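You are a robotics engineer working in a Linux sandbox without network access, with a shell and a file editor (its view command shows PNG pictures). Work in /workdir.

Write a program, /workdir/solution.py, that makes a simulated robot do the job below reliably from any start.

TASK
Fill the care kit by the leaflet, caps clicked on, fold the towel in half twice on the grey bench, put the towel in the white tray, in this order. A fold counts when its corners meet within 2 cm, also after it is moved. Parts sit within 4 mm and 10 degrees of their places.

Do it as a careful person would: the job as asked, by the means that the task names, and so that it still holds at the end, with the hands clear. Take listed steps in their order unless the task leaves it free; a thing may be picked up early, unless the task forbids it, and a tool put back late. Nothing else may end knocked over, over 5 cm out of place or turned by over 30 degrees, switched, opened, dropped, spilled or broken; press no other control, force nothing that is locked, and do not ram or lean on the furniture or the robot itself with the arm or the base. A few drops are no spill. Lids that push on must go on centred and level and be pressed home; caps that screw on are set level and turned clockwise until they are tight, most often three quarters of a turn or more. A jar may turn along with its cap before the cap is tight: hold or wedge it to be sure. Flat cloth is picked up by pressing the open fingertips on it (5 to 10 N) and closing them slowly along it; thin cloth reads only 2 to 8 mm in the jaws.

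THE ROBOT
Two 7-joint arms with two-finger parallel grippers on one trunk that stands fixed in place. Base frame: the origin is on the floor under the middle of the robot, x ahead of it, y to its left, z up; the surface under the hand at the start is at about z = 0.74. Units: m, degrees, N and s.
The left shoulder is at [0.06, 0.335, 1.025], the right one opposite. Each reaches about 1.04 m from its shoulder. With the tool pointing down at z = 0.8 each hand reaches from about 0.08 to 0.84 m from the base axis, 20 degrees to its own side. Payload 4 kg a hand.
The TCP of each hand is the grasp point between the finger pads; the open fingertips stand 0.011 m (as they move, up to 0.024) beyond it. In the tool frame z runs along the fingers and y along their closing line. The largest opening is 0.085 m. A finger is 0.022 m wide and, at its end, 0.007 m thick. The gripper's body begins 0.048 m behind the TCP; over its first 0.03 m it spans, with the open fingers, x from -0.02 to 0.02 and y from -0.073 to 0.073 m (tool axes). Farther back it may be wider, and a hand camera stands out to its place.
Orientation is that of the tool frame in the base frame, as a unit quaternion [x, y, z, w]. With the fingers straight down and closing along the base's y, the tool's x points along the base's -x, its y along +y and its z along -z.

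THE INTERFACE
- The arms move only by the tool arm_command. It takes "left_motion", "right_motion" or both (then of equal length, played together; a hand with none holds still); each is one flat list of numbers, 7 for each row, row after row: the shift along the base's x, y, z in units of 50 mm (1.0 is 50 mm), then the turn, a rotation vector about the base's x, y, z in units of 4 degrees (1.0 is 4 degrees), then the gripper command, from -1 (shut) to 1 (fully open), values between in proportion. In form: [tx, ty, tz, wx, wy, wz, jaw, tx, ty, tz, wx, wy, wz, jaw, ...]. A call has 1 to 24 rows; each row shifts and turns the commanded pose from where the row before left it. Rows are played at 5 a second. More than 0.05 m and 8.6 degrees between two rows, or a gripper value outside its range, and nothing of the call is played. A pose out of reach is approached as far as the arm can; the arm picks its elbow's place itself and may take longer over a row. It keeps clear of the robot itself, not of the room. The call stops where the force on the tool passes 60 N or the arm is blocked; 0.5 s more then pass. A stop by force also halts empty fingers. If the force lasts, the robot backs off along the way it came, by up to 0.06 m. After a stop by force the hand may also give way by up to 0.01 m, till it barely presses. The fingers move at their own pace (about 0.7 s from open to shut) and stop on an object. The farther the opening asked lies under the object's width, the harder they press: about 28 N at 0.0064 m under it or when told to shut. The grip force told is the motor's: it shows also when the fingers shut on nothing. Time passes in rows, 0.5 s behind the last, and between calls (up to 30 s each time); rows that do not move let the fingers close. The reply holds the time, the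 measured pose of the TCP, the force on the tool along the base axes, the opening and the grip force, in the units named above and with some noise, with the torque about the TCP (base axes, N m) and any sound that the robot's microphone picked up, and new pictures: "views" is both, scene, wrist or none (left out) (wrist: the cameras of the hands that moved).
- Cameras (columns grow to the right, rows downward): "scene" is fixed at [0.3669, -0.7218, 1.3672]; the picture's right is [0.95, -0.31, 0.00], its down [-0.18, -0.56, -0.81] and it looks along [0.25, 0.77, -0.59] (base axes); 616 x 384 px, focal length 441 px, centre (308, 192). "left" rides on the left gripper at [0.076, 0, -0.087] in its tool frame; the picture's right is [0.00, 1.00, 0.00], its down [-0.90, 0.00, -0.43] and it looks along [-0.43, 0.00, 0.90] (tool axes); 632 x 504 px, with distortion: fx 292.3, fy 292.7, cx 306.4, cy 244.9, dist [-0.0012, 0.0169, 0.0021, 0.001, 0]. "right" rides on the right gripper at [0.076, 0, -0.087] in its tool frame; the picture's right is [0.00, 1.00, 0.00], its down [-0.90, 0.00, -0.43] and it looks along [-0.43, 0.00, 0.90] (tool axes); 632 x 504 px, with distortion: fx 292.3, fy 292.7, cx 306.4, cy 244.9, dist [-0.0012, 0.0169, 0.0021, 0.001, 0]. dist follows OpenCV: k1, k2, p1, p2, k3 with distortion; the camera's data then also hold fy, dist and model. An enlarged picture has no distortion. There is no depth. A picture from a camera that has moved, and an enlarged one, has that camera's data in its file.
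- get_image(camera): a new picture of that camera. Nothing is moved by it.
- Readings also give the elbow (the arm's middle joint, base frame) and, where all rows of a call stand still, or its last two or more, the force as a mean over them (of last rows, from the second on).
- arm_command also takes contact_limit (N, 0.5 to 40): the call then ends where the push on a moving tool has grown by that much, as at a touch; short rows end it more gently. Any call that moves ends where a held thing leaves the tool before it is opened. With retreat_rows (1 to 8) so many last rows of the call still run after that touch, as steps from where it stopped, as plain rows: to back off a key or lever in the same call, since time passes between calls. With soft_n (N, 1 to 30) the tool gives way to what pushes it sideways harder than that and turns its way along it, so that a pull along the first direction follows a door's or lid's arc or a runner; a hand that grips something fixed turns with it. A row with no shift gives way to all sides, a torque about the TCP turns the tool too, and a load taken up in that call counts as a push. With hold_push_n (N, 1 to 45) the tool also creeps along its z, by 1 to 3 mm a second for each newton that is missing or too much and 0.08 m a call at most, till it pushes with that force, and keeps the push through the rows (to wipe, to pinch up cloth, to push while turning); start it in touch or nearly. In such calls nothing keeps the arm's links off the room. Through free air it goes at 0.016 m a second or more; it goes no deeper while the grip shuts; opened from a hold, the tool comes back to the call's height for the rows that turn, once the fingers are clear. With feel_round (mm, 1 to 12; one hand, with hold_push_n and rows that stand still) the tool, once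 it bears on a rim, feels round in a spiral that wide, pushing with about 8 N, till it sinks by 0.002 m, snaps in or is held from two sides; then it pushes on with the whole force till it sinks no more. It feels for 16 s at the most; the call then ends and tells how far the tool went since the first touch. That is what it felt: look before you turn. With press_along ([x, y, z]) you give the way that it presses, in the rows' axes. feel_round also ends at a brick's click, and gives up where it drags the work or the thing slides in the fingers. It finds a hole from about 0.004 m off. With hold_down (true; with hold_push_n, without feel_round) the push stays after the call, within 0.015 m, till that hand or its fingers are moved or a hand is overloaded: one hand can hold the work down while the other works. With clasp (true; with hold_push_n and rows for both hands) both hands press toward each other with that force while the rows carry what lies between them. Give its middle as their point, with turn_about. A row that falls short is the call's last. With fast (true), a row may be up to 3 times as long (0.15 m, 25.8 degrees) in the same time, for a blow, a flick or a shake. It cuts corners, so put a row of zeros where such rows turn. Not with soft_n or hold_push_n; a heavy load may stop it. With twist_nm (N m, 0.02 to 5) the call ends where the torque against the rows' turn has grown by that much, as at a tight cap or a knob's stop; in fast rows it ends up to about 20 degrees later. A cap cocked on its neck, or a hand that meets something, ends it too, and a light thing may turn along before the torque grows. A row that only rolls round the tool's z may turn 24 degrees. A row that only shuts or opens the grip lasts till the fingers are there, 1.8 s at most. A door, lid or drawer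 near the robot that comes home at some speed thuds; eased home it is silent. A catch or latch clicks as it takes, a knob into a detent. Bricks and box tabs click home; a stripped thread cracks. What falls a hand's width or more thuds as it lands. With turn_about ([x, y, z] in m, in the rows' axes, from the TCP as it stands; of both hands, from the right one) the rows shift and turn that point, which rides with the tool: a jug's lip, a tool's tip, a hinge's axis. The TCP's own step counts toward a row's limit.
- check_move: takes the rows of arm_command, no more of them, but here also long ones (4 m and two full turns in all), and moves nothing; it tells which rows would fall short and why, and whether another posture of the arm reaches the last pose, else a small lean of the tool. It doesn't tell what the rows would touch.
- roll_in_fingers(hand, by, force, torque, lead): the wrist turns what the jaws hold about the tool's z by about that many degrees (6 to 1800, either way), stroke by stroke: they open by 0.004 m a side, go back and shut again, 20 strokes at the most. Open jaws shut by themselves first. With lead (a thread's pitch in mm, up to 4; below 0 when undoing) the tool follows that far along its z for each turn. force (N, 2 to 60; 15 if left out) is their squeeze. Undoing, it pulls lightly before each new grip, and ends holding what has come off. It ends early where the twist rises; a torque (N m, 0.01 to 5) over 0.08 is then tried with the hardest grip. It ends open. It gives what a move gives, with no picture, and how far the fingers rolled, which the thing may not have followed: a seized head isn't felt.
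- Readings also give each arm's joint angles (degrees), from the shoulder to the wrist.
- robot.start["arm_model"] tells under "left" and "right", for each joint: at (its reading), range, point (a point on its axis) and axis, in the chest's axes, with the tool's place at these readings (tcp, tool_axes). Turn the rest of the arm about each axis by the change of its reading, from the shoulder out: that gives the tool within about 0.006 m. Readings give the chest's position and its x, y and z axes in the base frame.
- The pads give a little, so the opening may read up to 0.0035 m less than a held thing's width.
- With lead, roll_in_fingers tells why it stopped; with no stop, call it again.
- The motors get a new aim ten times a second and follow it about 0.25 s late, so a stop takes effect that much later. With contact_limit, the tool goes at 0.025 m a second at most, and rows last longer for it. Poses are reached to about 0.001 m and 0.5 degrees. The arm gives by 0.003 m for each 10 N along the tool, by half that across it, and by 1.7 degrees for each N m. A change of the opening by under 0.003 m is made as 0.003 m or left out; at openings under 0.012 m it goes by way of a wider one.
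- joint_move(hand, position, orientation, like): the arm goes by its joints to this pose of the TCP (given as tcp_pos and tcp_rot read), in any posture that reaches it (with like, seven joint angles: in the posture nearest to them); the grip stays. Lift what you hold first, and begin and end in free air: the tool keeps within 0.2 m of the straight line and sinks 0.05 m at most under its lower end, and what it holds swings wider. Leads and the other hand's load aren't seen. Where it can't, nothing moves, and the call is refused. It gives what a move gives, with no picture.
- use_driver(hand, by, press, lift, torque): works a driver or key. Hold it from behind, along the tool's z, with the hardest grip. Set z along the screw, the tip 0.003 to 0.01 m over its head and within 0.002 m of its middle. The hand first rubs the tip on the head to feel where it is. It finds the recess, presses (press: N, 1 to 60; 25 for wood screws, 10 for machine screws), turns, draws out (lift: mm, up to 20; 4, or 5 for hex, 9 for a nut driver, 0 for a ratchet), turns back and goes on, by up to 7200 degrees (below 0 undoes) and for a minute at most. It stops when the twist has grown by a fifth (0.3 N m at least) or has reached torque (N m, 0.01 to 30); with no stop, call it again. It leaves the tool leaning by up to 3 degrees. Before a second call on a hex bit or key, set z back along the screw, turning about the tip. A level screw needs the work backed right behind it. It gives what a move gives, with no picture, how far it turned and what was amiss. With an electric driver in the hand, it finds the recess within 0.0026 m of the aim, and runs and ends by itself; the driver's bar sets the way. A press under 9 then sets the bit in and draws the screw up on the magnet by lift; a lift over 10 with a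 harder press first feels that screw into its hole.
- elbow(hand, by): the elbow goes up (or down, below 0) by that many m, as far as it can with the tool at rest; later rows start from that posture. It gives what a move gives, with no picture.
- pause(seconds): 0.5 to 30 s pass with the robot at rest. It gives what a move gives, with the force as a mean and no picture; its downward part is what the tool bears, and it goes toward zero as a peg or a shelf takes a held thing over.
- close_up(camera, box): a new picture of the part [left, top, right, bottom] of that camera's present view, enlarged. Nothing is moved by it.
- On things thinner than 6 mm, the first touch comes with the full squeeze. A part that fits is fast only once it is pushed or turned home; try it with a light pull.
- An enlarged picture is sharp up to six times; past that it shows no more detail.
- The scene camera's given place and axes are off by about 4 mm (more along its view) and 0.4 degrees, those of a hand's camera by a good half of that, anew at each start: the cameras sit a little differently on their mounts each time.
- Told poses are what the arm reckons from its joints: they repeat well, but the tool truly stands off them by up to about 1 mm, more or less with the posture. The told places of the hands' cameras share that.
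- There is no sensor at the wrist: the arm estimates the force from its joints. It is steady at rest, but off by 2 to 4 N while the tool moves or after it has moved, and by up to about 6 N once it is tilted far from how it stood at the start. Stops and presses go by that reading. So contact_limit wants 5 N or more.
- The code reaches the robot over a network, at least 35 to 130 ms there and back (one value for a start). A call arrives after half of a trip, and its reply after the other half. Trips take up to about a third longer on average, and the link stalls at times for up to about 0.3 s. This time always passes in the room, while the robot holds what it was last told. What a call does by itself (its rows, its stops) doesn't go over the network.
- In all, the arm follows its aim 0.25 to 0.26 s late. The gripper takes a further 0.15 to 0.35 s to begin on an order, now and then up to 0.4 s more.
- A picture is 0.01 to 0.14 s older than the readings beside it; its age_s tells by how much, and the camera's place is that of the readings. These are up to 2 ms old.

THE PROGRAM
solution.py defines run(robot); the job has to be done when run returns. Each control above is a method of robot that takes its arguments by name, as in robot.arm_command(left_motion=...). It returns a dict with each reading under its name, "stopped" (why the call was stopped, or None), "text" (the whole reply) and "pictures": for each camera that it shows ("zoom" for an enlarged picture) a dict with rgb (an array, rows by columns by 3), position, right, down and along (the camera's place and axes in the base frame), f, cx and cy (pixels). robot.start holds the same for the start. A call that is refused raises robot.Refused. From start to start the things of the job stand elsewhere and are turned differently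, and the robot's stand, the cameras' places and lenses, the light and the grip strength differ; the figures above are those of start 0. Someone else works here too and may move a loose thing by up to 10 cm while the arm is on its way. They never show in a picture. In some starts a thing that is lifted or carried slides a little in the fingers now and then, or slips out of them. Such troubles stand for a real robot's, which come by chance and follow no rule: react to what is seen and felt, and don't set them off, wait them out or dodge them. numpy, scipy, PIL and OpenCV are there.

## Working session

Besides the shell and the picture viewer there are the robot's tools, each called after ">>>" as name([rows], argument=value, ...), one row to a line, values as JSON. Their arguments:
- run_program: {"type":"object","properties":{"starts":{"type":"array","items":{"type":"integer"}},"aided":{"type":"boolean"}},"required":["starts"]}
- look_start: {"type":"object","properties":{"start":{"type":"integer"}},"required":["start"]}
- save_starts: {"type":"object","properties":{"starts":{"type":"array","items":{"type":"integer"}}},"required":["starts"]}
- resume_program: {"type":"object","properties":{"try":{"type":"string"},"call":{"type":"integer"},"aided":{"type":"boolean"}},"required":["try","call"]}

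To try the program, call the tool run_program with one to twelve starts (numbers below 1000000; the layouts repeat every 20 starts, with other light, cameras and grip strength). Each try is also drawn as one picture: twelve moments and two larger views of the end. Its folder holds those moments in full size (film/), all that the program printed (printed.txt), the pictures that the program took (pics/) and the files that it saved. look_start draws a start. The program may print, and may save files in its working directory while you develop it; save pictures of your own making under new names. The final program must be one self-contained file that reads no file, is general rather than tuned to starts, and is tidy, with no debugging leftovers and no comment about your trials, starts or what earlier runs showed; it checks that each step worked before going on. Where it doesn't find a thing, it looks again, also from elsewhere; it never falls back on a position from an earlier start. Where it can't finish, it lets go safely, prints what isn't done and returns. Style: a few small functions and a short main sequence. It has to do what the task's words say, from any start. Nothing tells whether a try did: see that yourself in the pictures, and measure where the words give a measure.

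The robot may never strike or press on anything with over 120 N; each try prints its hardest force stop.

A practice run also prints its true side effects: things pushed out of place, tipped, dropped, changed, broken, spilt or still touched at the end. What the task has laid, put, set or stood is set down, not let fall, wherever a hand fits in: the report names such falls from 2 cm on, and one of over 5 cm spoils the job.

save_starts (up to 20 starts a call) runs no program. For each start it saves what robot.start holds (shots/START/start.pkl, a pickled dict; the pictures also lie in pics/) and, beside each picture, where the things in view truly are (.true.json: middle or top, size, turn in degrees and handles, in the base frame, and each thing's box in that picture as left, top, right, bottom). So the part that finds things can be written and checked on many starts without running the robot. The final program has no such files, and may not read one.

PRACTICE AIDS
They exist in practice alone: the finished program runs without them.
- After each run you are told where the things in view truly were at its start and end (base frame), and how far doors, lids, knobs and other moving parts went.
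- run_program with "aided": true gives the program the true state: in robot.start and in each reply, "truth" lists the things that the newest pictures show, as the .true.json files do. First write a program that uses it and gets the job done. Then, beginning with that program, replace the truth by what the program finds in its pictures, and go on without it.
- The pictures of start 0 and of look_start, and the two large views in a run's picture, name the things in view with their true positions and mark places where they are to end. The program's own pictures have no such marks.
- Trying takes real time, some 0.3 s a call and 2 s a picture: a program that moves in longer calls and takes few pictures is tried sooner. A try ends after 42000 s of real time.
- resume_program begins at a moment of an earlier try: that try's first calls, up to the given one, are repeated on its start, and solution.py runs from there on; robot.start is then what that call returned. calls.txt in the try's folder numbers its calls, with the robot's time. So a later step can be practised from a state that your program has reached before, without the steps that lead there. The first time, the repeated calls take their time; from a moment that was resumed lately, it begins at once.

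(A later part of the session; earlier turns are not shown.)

```bash
cd /workdir && cat src/c_towel.py src/d_fold.py
```

```text
# ---------------------------------------------------------------- the towel

TOWEL_SIDE = 0.297
PLY = 0.0012
PRESS = 9.0
BITE = 0.044
OVERHANG = 0.022
TILT, FLAT = 45.0, 72.0
AHEAD, DEPTH = 0.028, 0.022
X, Y = np.eye(2)


class Spoilt(Exception):
    """The towel is not held or does not lie as it should."""


def bench_edges(corner, camera):
    """The bench's front and left edges, from the corner where they meet; from outside, its side would confuse."""
    x, y = to_frame(corner, camera)
    run = np.linspace(0.01, 0.4, 60)
    return [(0, -s, BENCH_Z, 1, 0) for s in run[:60 if x > 0 else 1]] + [(s, 0, BENCH_Z, 0, -1) for s in run[:60 if y < 0 else 1]]


def find_bench(picture):
    """The bench's front left corner as a frame, or None."""
    plan = Plan((0.4, 0.3), 0.45, 0.004, BENCH_Z)
    pale = np.clip((plan.draw(picture, balanced(picture)[..., 2].copy()) - 0.55) / 0.25, 0, 1)
    clear = ndimage.minimum_filter(in_view(picture, project(picture, plan.points)), 7)
    front, left = [clear * sign * ndimage.gaussian_filter(pale, 1.0, order=order) for sign, order in ((1, (1, 0)), (-1, (0, 1)))]
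    strength = np.minimum(ndimage.uniform_filter1d(front, 31, axis=1, origin=15), ndimage.uniform_filter1d(left, 31, axis=0, origin=-15))
    return np.r_[plan.place(np.unravel_index(strength.argmax(), strength.shape)), 0.0] if strength.max() > 0.1 else None


def towel_mask(picture, white=None):
    """The orange patches of a picture with their paler sheen, but without the wooden floor."""
    rgb = balanced(picture, white)
    warm = np.log(rgb[..., 0] / rgb[..., 2])
    core = cv2.erode((warm > 0.85).astype(np.uint8), np.ones((3, 3))) > 0
    mask = core.copy()
    for level in (0.7, 0.55, 0.42, 0.3):
        labels, count = ndimage.label(warm > level)
        sizes = np.bincount(labels.ravel())
        share = np.bincount(labels[mask], minlength=count + 1) / np.maximum(sizes, 1)
        share[0] = 0.0
        mask |= share[labels] > (0.2 if level > 0.6 else 0.65)
    return mask.astype(np.float32)


def lowest_point(picture, white, place, reach):
    """The pixel of the towel's lowest point in a picture, within reach of a place."""
    scale = picture["f"] / np.linalg.norm(place - picture["position"])
    labels = ndimage.label(towel_mask(picture, white), np.ones((3, 3)))[0]
    pixels = np.argwhere((labels > 0) & (np.bincount(labels.ravel())[labels] > 300))[:, ::-1] + 0.5
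    pixels = pixels[np.linalg.norm(pixels - project(picture, place), axis=1) < reach * scale]
    if not len(pixels):
        raise Spoilt("no corner hangs from the left hand")
    return pixels[pixels[:, 1] > pixels[:, 1].max() - 0.001 * scale].mean(axis=0) + [0.0, 0.001 * scale]


def outline(plan, mask):
    """The outline of the largest patch, counter-clockwise, one point a millimetre, and its area."""
    contours, _ = cv2.findContours((mask > 0.5).astype(np.uint8), cv2.RETR_EXTERNAL, cv2.CHAIN_APPROX_NONE)
    if not contours:
        return None, 0.0
    points = plan.place(max(contours, key=cv2.contourArea)[:, 0, ::-1])
    area = 0.5 * np.sum(points[:, 0] * np.roll(points[:, 1], -1) - points[:, 1] * np.roll(points[:, 0], -1))
    points = ndimage.gaussian_filter1d(points[::1 if area > 0 else -1], 1.5, axis=0, mode="wrap")
    points = np.vstack([points, points[:1]])
    run = np.r_[0, np.cumsum(np.linalg.norm(np.diff(points, axis=0), axis=1))]
    even = np.arange(0, max(run[-1], 0.002), 0.001)
    return np.stack([np.interp(even, run, points[:, k]) for k in (0, 1)], axis=1), abs(area)


def line_through(points):
    """A point and the direction of the best line, and the points' scatter about it."""
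    middle = points.mean(axis=0)
    direction = np.linalg.svd(points - middle, full_matrices=False)[2][0]
    direction *= np.sign(direction @ (points[-1] - points[0])) or 1.0
    return middle, direction, np.std((points - middle) @ across(direction))


def crossing(p, u, q, v):
    return p + u * ((q - p) @ across(v)) / (u @ across(v))


class Tip:
    """A convex bend of the outline, with how much it looks like a corner of the towel."""

    def __init__(self, points, index):
        self.index = index
        before = line_through(stretch_of(points, index - 45, 40))
        after = line_through(stretch_of(points, index + 6, 40))
        self.angle = 180.0 - wrap(bearing(after[1]) - bearing(before[1]))
        self.inward = unit(across(before[1]) + across(after[1]))
        self.place = points[index]
        self.quality = 0.0
        if 50 < self.angle < 135:
            apex = crossing(*before[:2], *after[:2])
            gap = np.linalg.norm(apex - points[index])
            self.quality = np.exp(-0.5 * (((self.angle - 90) / 14) ** 2 + (max(gap - 0.003, 0) / 0.004) ** 2
                                          + (max(before[2], after[2]) / 0.0015) ** 2))
            if gap < 0.006:
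                self.place = apex


def tips(points):
    if points is None or len(points) < 100:
        return []
    ahead, behind = np.roll(points, -16, axis=0) - points, points - np.roll(points, 16, axis=0)
    turn = np.degrees(np.arctan2(behind[:, 0] * ahead[:, 1] - behind[:, 1] * ahead[:, 0], (ahead * behind).sum(axis=1)))
    peaks = (turn == ndimage.maximum_filter1d(turn, 31, mode="wrap")) & (turn > 28)
    return [Tip(points, int(i)) for i in np.flatnonzero(peaks)]


def stretch_of(points, first, count):
    """So many points of the outline from the first on, backward if the count is negative."""
    return points.take(range(first, first + count, np.sign(count)), axis=0, mode="wrap")


def bulge(points):
    """How far a stretch of the outline strays from its chord."""
    return np.abs((points - points[0]) @ across(unit(points[-1] - points[0]))).max()


def grips(points, found, combed):
    """Pairs of tips to lift the towel by, each with its worth; from the first to the second the towel is on the left.
    A whole edge is best. A corner and a point of one of its edges bring a whole edge out; once the towel is combed,
    its nearest tip is a corner. A heap is taken by its longest, sharpest lobes."""
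    middle, area = points.mean(axis=0), cv2.contourArea(points.astype(np.float32))
    for a in found:
        for b in found:
            run, span = (b.index - a.index) % len(points), np.linalg.norm(b.place - a.place)
            if 0.25 < span < 0.325 and run < 350 and bulge(stretch_of(points, a.index, run)) < 0.025 and area > 0.05 \
                    and max(abs(a.angle - 90), abs(b.angle - 90)) < 28 and max(a.quality, b.quality) > 0.3:
                yield 3 + a.quality + b.quality - abs(span - TOWEL_SIDE) / 0.04, a, b
            elif 0.08 < span and run < len(points) / 2:
                lobes = sum(min(np.linalg.norm(t.place - middle), 0.13) - max(t.angle, 45) / 1000 for t in (a, b))
                yield 10 * lobes - 5 * span - 0.6, a, b
        trailing = combed and a.angle < 115 and a.place[0] < points[:, 0].min() + 0.005
        for way in (1, -1) * int(trailing or a.quality > 0.35):
            arm = next((n for n in range(60, 260, 5) if bulge(stretch_of(points, a.index, way * n)) > 0.004 + 3e-5 * n), 260)
            if arm > 125 or trailing:
                b = Tip(points, (a.index + way * np.clip(arm - 20, 115, 210)) % len(points))
                b.inward, b.quality = 0.707 * across(way * unit(b.place - a.place)), 0.0
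                yield (1 + 0.5 * max(a.quality, trailing) + arm / 400 + 0.15 * (b.place[1] > a.place[1]), *(a, b)[::way])


def ranked(points, found, combed):
    """The grips with their worth, the best first. The near edge, which was combed last, is the likeliest to be clean."""
    options = []
    for worth, a, b in grips(points, found, combed):
        for grip in (Grip(a, b, 1.0), Grip(b, a, -1.0)):
            _, angle, _, inward = grip.line()
            options += [(worth + 0.3 * inward[0] * (worth > 1) - 0.02 * abs(angle - 90) / 90, grip)] * int(abs(angle - 90) < 115)
    return sorted(options, key=lambda option: -option[0])


def quad(points):
    """The outline's outermost points toward its four corners: near left, near right, far left, far right."""
    turn = cv2.minAreaRect((points * 1000).astype(np.float32))[2]
    ahead = heading((turn + 45) % 90 - 45)
    return np.array([points[np.argmax(points @ (x * ahead + y * across(ahead)))] for x in (-1, 1) for y in (1, -1)])


def touch_pose(xy, up, yaw, lean, opening):
    """The pose with the lowest edge of the fingertips up above the bench at xy."""
    p = pose(at_height(xy, BENCH_Z + up), yaw, lean, opening)
    return changed(p, 0.009 * np.sin(np.radians(np.linalg.norm(lean))) * UP - finger_length(opening) * rotation(p).apply(UP))


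def fingertip(p, side=0.0):
    """The point between the fingertips or, with a side, the end of that pad."""
    return p[:3] + rotation(p).apply([0.0, side * p[6] / 2, finger_length(p[6])])


def opened(p, opening, side=0.0):
    """The pose with another opening in which that fingertip keeps its place."""
    new = changed(p, opening=opening)
    return changed(new, fingertip(p, side) - fingertip(new, side))


def face_pose(hand, xy, up, angle, opening=0.0, tilt=TILT, roll=0.0, back=0.0):
    """The hand at its own side of the towel, whose side edges run at angle, with the fingers leant inward
    by tilt and backward by back. The end of the lower pad is up above the bench at xy."""
    p = pose(UP, 180 + angle + SIDE[hand] * roll, tilt * heading(angle - SIDE[hand] * 90) - back * heading(angle), opening)
    return changed(p, at_height(xy, BENCH_Z + up) - fingertip(p, -SIDE[hand]))


def eased(hand, poses_of):
    """The poses that poses_of gives for the least backward lean at which the arm is at ease in them all."""
    options = map(poses_of, sorted(range(-20, 40), key=abs))
    return next((poses for poses in options if all(at_ease(hand, p) for p in poses)), poses_of(0))


def easy_face_pose(hand, xy, up, angle, tilt=TILT, roll=0.0, back=0.0):
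    return eased(hand, lambda more: [face_pose(hand, xy, up, angle, 0.0, tilt, roll, back + more)])[0]


class Corner:
    """A near corner of the towel on a hand's side."""

    def __init__(self, hand, place, angle):
        self.hand, self.place, self.angle = hand, place, angle

    def point(self, ahead, inward):
        return self.place + ahead * heading(self.angle) + inward * heading(self.angle - SIDE[self.hand] * 90)


class Grip:
    """A tip for each hand. The towel lies to the right of the line from the right hand to the left one, if the way is 1."""
    inset = {"left": 0.026, "right": 0.026}

    def __init__(self, left, right, way):
        self.ends, self.way = {"left": left, "right": right}, way

    def line(self):
        """Centre, angle and span of two pinches just inside the tips, and the direction into the towel."""
        left, right = [t.place + self.inset[h] * t.inward for h, t in self.ends.items()]
        return (left + right) / 2, 90 + wrap(bearing(left - right) - 90), np.linalg.norm(left - right), -self.way * across(unit(left - right))


class Pinches:
    """Both hands upright on a line of the towel. The line's angle is the bearing from the right hand to the left."""
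    length = TOWEL_SIDE - BITE

    def __init__(self, centre, angle, span, end_centre):
        self.span, self.turn, self.room = span, {}, 0.155
        for hand in HANDS:
            ends = [(a, easy_yaw(hand, self.point(hand, c, a))) for c, a in ((centre, angle), (end_centre, 90))]
            twist = {turn: max(abs(a + turn - easy) for a, easy in ends) for turn in range(-360, 541, 180)}
            outward = [turn for turn in twist if (turn % 360 == 180) == (hand == "left") and twist[turn] < 140]
            turn = min(outward or twist, key=twist.get)
            self.turn[hand] = min([turn + skew for skew in (0, 15, -15, 30, -30, 45, -45)], key=lambda t: max(
                18, np.linalg.norm(self.leant(hand, self.point(hand, centre, angle), 0.0, angle + t, np.zeros(2), BITE)[4:6])))
            self.room = self.room if outward else 0.22

    def point(self, hand, centre, angle):
        return centre + SIDE[hand] * self.span / 2 * heading(angle)

    @staticmethod
    def leant(hand, xy, up, yaw, lean, opening):
        """The pose, leant further as the arm's reach needs; open fingertips stay level."""
        away = unit(xy - SHOULDER[hand][:2])
        p = within_reach(hand, touch_pose(xy, up, yaw, lean, opening), heading(yaw) * np.sign(heading(yaw) @ away) if opening else away)
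        return touch_pose(xy, up, yaw, p[4:6], opening)

    def poses(self, centre, angle, up, opening=0.0, tilt=(0.0, 0.0)):
        """The hands lean apart as they need room."""
        apart = np.clip((self.room - self.span) * 160, 0, 18)
        return {h: self.leant(h, self.point(h, centre, angle), up, angle + turn,
                              tilt - SIDE[h] * apart * heading(angle + turn) * np.sign(heading(turn)[0]), opening)
                for h, turn in self.turn.items()}

    def hanging(self, x, y, up):
        return self.poses(np.array([x, y - 0.4 * max(0.26 - self.span, 0.0)]), 90, up, tilt=X * np.clip((x - 0.26) * 200, -20, 0))


class Faces:
    """Both hands on the corners of an edge, which they hold from the sides by its faces."""
    length = TOWEL_SIDE - AHEAD
    span = TOWEL_SIDE - 2 * DEPTH - 0.012

    def poses(self, centre, angle, up, turned):
        """The hands roll, so that the towel leaves them ahead (turned 0) or downward (turned 1)."""
        return {h: easy_face_pose(h, centre + SIDE[h] * self.span / 2 * heading(angle), up, angle - 90, TILT + 10 * turned, 80 * turned, 8 * turned)
                for h in HANDS}

    def hanging(self, x, y, up):
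        return self.poses(np.array([x, y]), 90, up, 1.0)


def laying_way(centre, angle):
    """Poses of the right hand, which holds the folded towel by its corners, from over a place till it lies there."""
    diagonal = heading(angle + 45)
    end = Corner("right", centre - 0.098 * diagonal, angle).point(0.026, 0.03)
    way = [easy_face_pose("right", end + 0.18 * along * diagonal, 0.017 + 0.168 * rise, angle + 45 * turned, 38 + 7 * turned, 90 * turned)
           for along, rise, turned in ((1.0, 1.65, 1.0), (1.0, 1.0, 1.0), (0.7, 0.8, 0.85), (0.4, 0.58, 0.55), (0.15, 0.3, 0.2), (0.0, 0.0, 0.0))]
    return [{"right": p} for p in way]


class Towel:
    def __init__(self, arms):
        self.arms = arms
        self.front = self.left = self.spot = None

    def note(self, tag):
        pass

    def cheat(self, what, value):
        return value

    # ------------------------------------------------------------ looking

    def view(self, target, distance, yaw, lean=9.0, off_axis=16.5, outward=None, **others):
        """The left hand's picture of a place on the bench."""
        p = within_reach("left", view_pose("left", at_height(target, BENCH_Z), distance, yaw, lean, off_axis), outward)
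        self.arms.move({"left": p, **others}, step=0.05, rest=1, views="wrist")
        return self.arms.seen("left")

    def survey_bench(self):
< truncated lines 303-461 >
...= self.arms

        def under(out, up, tilt=FLAT):
            return face_pose("left", np.array([x, self.left + out]), up, 0.0, 0.055, tilt)

        arms.go("left", under(0.05, 0.09, 40), under(0.06, 0.03), under(0.045, -0.022), step=0.04)
        arms.go("left", under(0.005, -0.022), under(0.005, 0.009), under(OVERHANG - DEPTH - 0.005, 0.01), step=0.012, rest=1, views="wrist")
        self.note("under")
        self.sweep({"left": arms.pose["left"]}, 0.0, {"left": -1.0})
        arms.go("left", changed(arms.pose["left"], 0.006 * UP), rest=1, views="wrist")
        self.note("gripped")
        if not self.gripping("left"):
            raise Spoilt("the left hand missed the towel")

    def take_right(self, corner):
        """The left hand pinches the right side edge up. The right hand looks at the corner that then hangs free
        from two sides, and shuts on it."""
        arms, yaw = self.arms, 270 + corner.angle
        pinch = touch_pose(corner.point(0.07 + BITE / 2, 0.028), PLY, yaw, (0.0, 0.0), BITE)
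        lifted = touch_pose(corner.point(0.065, 0.028), 0.095, yaw, -35 * heading(corner.angle + 90), 0.0)
        tip = at_height(corner.point(0.03, -0.017), BENCH_Z + 0.035)

        def round_tip(back, *shifts):
            p = face_pose("right", tip, 0.0, corner.angle, 0.0, 55, -65, back)
            return [changed(p, tip + rotation(p).apply(np.add([AHEAD, 0.0, DEPTH], shift)) - fingertip(p), opening=0.07) for shift in shifts]

        wait, *views = eased("right", lambda back: round_tip(back, (0.03, 0.0, -0.13), (-0.01, 0.025, -0.07), (-0.01, -0.025, -0.07)))
        arms.move({"left": changed(pinch, 0.08 * UP), "right": wait}, step=0.05)
        self.sweep(self.press({"left": pinch}, PRESS), 0.0, {"left": -1.0})
        self.carry({"left": lifted})
        pictures, pixels = [], []
        for view in views:
            arms.go("right", view, step=0.025, rest=2, views="wrist")
            self.note("flank")
            wide = arms.seen("right")
            pictures.append(arms.close_up("right", wide, tip, 0.055))
            pixels.append(lowest_point(pictures[-1], bench_colour(wide), tip, 0.05))
        expected, (tip, miss) = tip, triangulate(pictures, pixels, tip)
        print("   flank", ((tip - expected) * 1000).round().tolist(), round(miss * 1000, 1))
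        self.cheat("flank", tip)
        if miss > 0.004 or np.linalg.norm(tip - expected) > 0.05 or tip[2] < BENCH_Z + 0.01:
            raise Spoilt("no corner hangs from the left hand")
        before, grip = eased("right", lambda back: round_tip(back, (0.0, 0.0, -0.05), (0.0, 0.0, 0.0)))
        arms.go("right", before, grip, step=0.015, rest=1, contact_limit=15)
        arms.go("right", changed(grip, opening=0.0), rest=1)
        self.note("rightgrip")
        self.let_go(["left"], 0.04)
        self.carry({"right": easy_face_pose("right", corner.point(AHEAD - 0.01, DEPTH + 0.01), 0.022, corner.angle)})

    # ------------------------------------------------------------ spreading

    def raised(self, hold, centre, angle):
        """The way up from two pinches to where the towel hangs free."""
        top = np.array([self.front + 0.08, self.spot[1]])
        return [hold.poses(centre + share * (top - centre), angle + share * (90 - angle), up)
                for share, up in ((0.3, 0.16), (0.65, 0.26))] + [hold.hanging(*top, hold.length + 0.047)]

    def approach(self, hold, centre, angle):
        """The way to just above two pinches."""
        poses = hold.poses(centre, angle, 0.1, BITE)
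        return {h: within_reach(h, changed(p, at_height(0.03 * SIDE[h] * heading(angle), 0.08))) for h, p in poses.items()}, poses

    def choose_grip(self, options, skip):
        """The best pair of tips that the hands can take and lay out, after skipping so many."""
        usable = []
        for worth, grip in options[:12]:
            centre, angle, span, _ = grip.line()
            hold = Pinches(centre, angle, span, self.spot)
            ok = self.arms.reaches(*self.approach(hold, centre, angle), hold.poses(centre, angle, 0.0, BITE), *self.raised(hold, centre, angle))
            print("option", round(worth, 2), (centre * 1000).round().tolist(), round(angle), round(span, 3), hold.turn, ok)
            usable += [(grip, hold)] * ok
            if len(usable) > skip:
                break
        if not usable:
            raise Failed("the towel shows no edge that the hands can take")
        return usable[-1]

    def comb(self, hold):
        """Pull the hanging towel taut between the hands, and draw it onto the bench over the front edge."""
        arms, y, top = self.arms, self.spot[1], hold.length + 0.047
        self.note("lifted")
        before = hold.span - np.linalg.norm(fingertip(arms.pose["left"]) - fingertip(arms.pose["right"]))
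        hold.span += 0.12
        arms.move(hold.hanging(self.front + 0.08, y, top), step=0.005, contact_limit=5)
        hold.span = before + np.linalg.norm(fingertip(arms.pose["left"]) - fingertip(arms.pose["right"])) - 0.005
        print("span", round(hold.span, 3))
        self.carry(hold.hanging(self.front + 0.06, y, top))
        self.carry(*[hold.hanging(self.front + x, y, up) for x, up in ((-0.035, top - 0.02), (-0.035, top - 0.11), (0.12, 0.09))],
                   hold.hanging(self.spot[0] - TOWEL_SIDE / 2 + hold.length - 0.015, y, 0.055), rest=1)
        self.note("drawn")

    def lay_out(self, grip, hold):
        """Pinch the towel up by two tips, comb it and let go. The inner fingers keep their place as they shut."""
        arms = self.arms
        above, near = self.approach(hold, *grip.line()[:2])
        arms.move(above, step=0.05)
        for hand in HANDS:
            arms.untwist(hand)
        arms.move(near, step=0.05, rest=2, views="wrist")
        grip.ends = {h: t.quality > 0.1 and self.tip_near(arms.seen(h), t.place, t.inward, 0.015) or t for h, t in grip.ends.items()}
        centre, angle, hold.span, inward = grip.line()
        poses = self.press(hold.poses(centre, angle, PLY / 2, BITE, inward * np.degrees(PLY / BITE)), PRESS)
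        self.note("pressed")
        self.sweep(poses, 0.0, {h: np.round(rotation(p).apply([0.0, 1.0, 0.0])[:2] @ inward * 0.7) for h, p in poses.items()})
        self.note("shut")
        hold.span -= 0.008
        self.carry(hold.poses(centre + inward * BITE / 2, angle, 0.04), speed=0.02)
        self.carry(*self.raised(hold, centre, angle), speed=0.04)
        self.comb(hold)
        self.glide(hold.hanging(arms.pose["left"][0] + 0.02, self.spot[1], 0.005), rest=1)
        self.let_go(HANDS, 0.06)

    def spread(self, centre):
        """Lay the towel out till its near edge is clean. Returns that edge's corners."""
        best, stalled, combed = 0.0, 0, False
        for _ in range(4):
            points, area = self.locate(centre)
            self.note(f"look area {area:.4f}")
            centre, best, stalled = self.spot, max(best, area), 0 if area > best + 0.003 or area > 0.078 else stalled + 1
            found = [t for t in tips(points) if t.place[0] > self.front + 0.003 and t.place[1] < self.left - 0.003]
            print([((t.place * 1000).round().tolist(), round(t.angle), round(float(t.quality), 2)) for t in found if t.angle < 125])
            options = ranked(points, found, combed)
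            for worth, grip in options:
                if worth > 3 and grip.way > 0 and abs(grip.line()[1] - 90) < 30 and self.cheat("ready", True):
                    return [Corner(h, t.place, bearing(t.inward) + SIDE[h] * 45) for h, t in grip.ends.items()]
            try:
                self.lay_out(*self.choose_grip(options, stalled // 2 % 2))
                combed = True
            except Spoilt as trouble:
                print("SPOILT", trouble)
                self.put_down()
                combed = False
        raise Failed("the towel could not be spread out")

    # ------------------------------------------------------------ folding

    def take_edge(self, left, right):
        """Take the near corners by their faces, and lift the towel. The left corner is first
        pushed out over the edge and back, which unrolls it."""
        arms = self.arms
        x = max(left.place[0], 0.31, self.front + 0.05)
        goal = Corner("left", np.array([x, self.left - 0.005]), 0.0)
        self.slide(left, 1, (x, self.left + 0.033), goal.place)
        self.take_right(self.find(Corner("right", goal.place + right.place - left.place, right.angle), 0.09))
        left = self.find(goal, 0.07)
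        self.cheat("right off", None)
        x, y = max(left.place[0], 0.31, self.front + 0.04), self.left + OVERHANG
        self.slide(left, 1, (x, y), right=easy_face_pose("right", np.array([x + AHEAD, y - TOWEL_SIDE + 0.045]), 0.022, 0.0))
        self.take_left(x + AHEAD + 0.002)
        self.cheat("left off", None)
        hold = Faces()
        ends = [fingertip(arms.pose[h])[:2] for h in HANDS]
        centre, angle, top = np.mean(ends, axis=0), bearing(ends[0] - ends[1]), np.array([self.front + 0.08, self.spot[1]])
        self.carry(hold.poses(centre, angle, 0.04, 0.0), rest=1, views="wrist")
        self.note("held")
        self.carry(*[hold.poses(centre + share * (top - centre), angle + share * (90 - angle), up, turned)
                     for share, up, turned in ((0.3, 0.16, 0.8), (1.0, hold.length + 0.047, 1.0))], speed=0.04)
        return hold

    def first_fold(self, hold):
        """Lay the far edge, which the hands hold, onto the near one. It stops short by what it creeps on when it is let go."""
        arms = self.arms
        near = {h: fingertip(arms.pose[h])[:2] + (0.035 - hold.length) * X + SIDE[h] * 0.01 * Y for h in HANDS}
        radius, hold.span = TOWEL_SIDE / 2 - AHEAD, TOWEL_SIDE - 2 * DEPTH - 0.008

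        def arc(turn):
            left, right = near["left"] + 0.011 * X, near["right"] + 0.004 * X
            ahead = AHEAD + radius * (1 + heading(turn)[0])
            return hold.poses((left + right) / 2 - ahead * across(unit(left - right)), bearing(left - right),
                              0.011 + 0.7 * radius * heading(turn)[1], np.interp(turn, [75, 170], [1.0, 0.0]))

        for turns, reach in (((45, 60, 75, 90), 0.05), ((105, 120, 135), 0.03), ((150, 165), 0.009)):
            self.carry(*map(arc, turns), rest=1, views="wrist")
            self.note("arc")
            seen = {h: self.tip_near(arms.seen(h), near[h], unit(X - SIDE[h] * Y), reach) for h in HANDS}
            near = self.cheat("near", {h: seen[h].place if seen[h] else near[h] for h in HANDS})
        self.carry(arc(180), speed=0.01, rest=1, views="wrist")
        self.note("landed")
        self.withdraw(SIDE)

    def second_fold(self, ahead=0.04):
        """Push the left end over the bench's edge, grip it there and lay it onto the right end. Returns the corners' place."""
        arms = self.arms
        points, area = self.look(self.spot - 0.075 * X, 0.3)
        corners = quad(points)
        self.note("FOLD1")
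        print("quad", (corners * 1000).round().tolist(), np.round(cv2.minAreaRect((points * 1000).astype(np.float32))[1]), round(area, 4))
        angle = bearing(corners[0] - corners[1]) - 90
        left = self.find(Corner("left", corners[0], angle), 0.03)
        end = np.array([left.place[0], self.left + OVERHANG])
        self.slide(Corner("left", left.place, angle), 2, end)
        self.take_left(end[0] + ahead)
        start, near = fingertip(arms.pose["left"])[:2], end - (TOWEL_SIDE - 0.008) * Y

        def arc(turn):
            angle = bearing(end - near) - 90
            goal = Corner("right", near, angle).point(ahead, DEPTH + 0.002)
            return {"left": face_pose("left", start + (goal - start) * (1 - heading(turn)[0]) / 2, 0.014 + 0.105 * heading(turn)[1],
                                      angle * turn / 180, 0.0, np.clip(90 - turn, -40, FLAT))}

        for turns, reach in ((range(15, 106, 15), 0.06), ((120, 135, 150), 0.03)):
            self.carry(*map(arc, turns), rest=1, views="wrist")
            self.note("arc2")
            seen = self.tip_near(arms.seen("left"), near, unit(X + Y), reach)
            near = self.cheat("stack", seen.place + [0.002, 0.003] if seen else near)
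        self.carry(arc(165), arc(180), speed=0.012, rest=1, views="wrist")
        self.note("over")
        self.withdraw({"left": -1.0})
        return near

    def pick_folded(self, near):
        """Turn the folded towel's corners out over the left edge, lift it by them and pass it to the right hand."""
        arms, ahead = self.arms, 0.053
        corners = self.find(Corner("right", near, 0.0), 0.03)
        self.note("FOLD2")
        self.smooth("left", corners, 0.0)
        corners = self.find(corners, 0.03)
        x = max(corners.place[0], self.front + 0.05)
        self.slide(Corner("left", corners.place, corners.angle + 90), 4, (x, self.left + OVERHANG))
        self.take_left(x + ahead)
        start, top = fingertip(arms.pose["left"])[:2], np.array([max(0.4, self.front + 0.12), self.left - 0.22])
        self.carry(*[{"left": face_pose("left", start + share * (top - start), up, 0.0, 0.0, tilt, roll)}
                     for share, up, tilt, roll in ((0.1, 0.08, 55, 20), (0.35, 0.19, 45, 70), (1.0, 0.29, 45, 90))], speed=0.03)
        grip = face_pose("right", top, 0.29, 0.0, 0.0, 45, 90)
        grip = changed(grip, rotation(grip).apply([0.004, 0.0, DEPTH + 0.008 - ahead]))
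        arms.go("right", changed(grip, rotation(grip).apply(-0.07 * UP), opening=0.06), step=0.05, rest=1, views="wrist")
        self.note("offered")
        arms.go("right", changed(grip, opening=0.06), step=0.02, rest=1)
        arms.go("right", grip, rest=1, views="wrist")
        self.note("both")
        if not self.gripping("right"):
            raise Spoilt("the right hand missed the towel")
        self.let_go(["left"], 0.03)
        arms.go("left", changed(arms.pose["left"], 0.08 * np.r_[Y, 0.0]))
        self.note("passed")

    def lay_in(self, tray):
        """Lay the towel that hangs in the right hand into the tray's empty part, the hand clear of the foam's side."""
        arms, centre = self.arms, from_frame(tray, POCKET)
        easy = easy_yaw("right", centre)
        ways = [laying_way(centre, easy - 157 + wrap(tray[2] + side - easy + 157)) for side in (0, 90, -90)]

        def strain(way):
            poses = [goal["right"] for goal in way]
            return max(abs(stretch("right", p) - 0.48) for p in poses) + max(abs(p[3] - easy) for p in poses) / 1500

        print("ways", [round(strain(way), 2) for way in ways])
        way = next((way for way in sorted(ways, key=strain) if arms.reaches(*way) or print("   way", arms.checked[:300])), None)
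        if way is None:
            raise Spoilt("the tray is out of reach")
        self.carry(way[0], speed=0.03, rest=2)
        self.note("overtray")
        self.carry(*way[1:], speed=0.018, rest=1)
        self.note("laid")
        self.withdraw({"right": -1.0}, 0.016)
```

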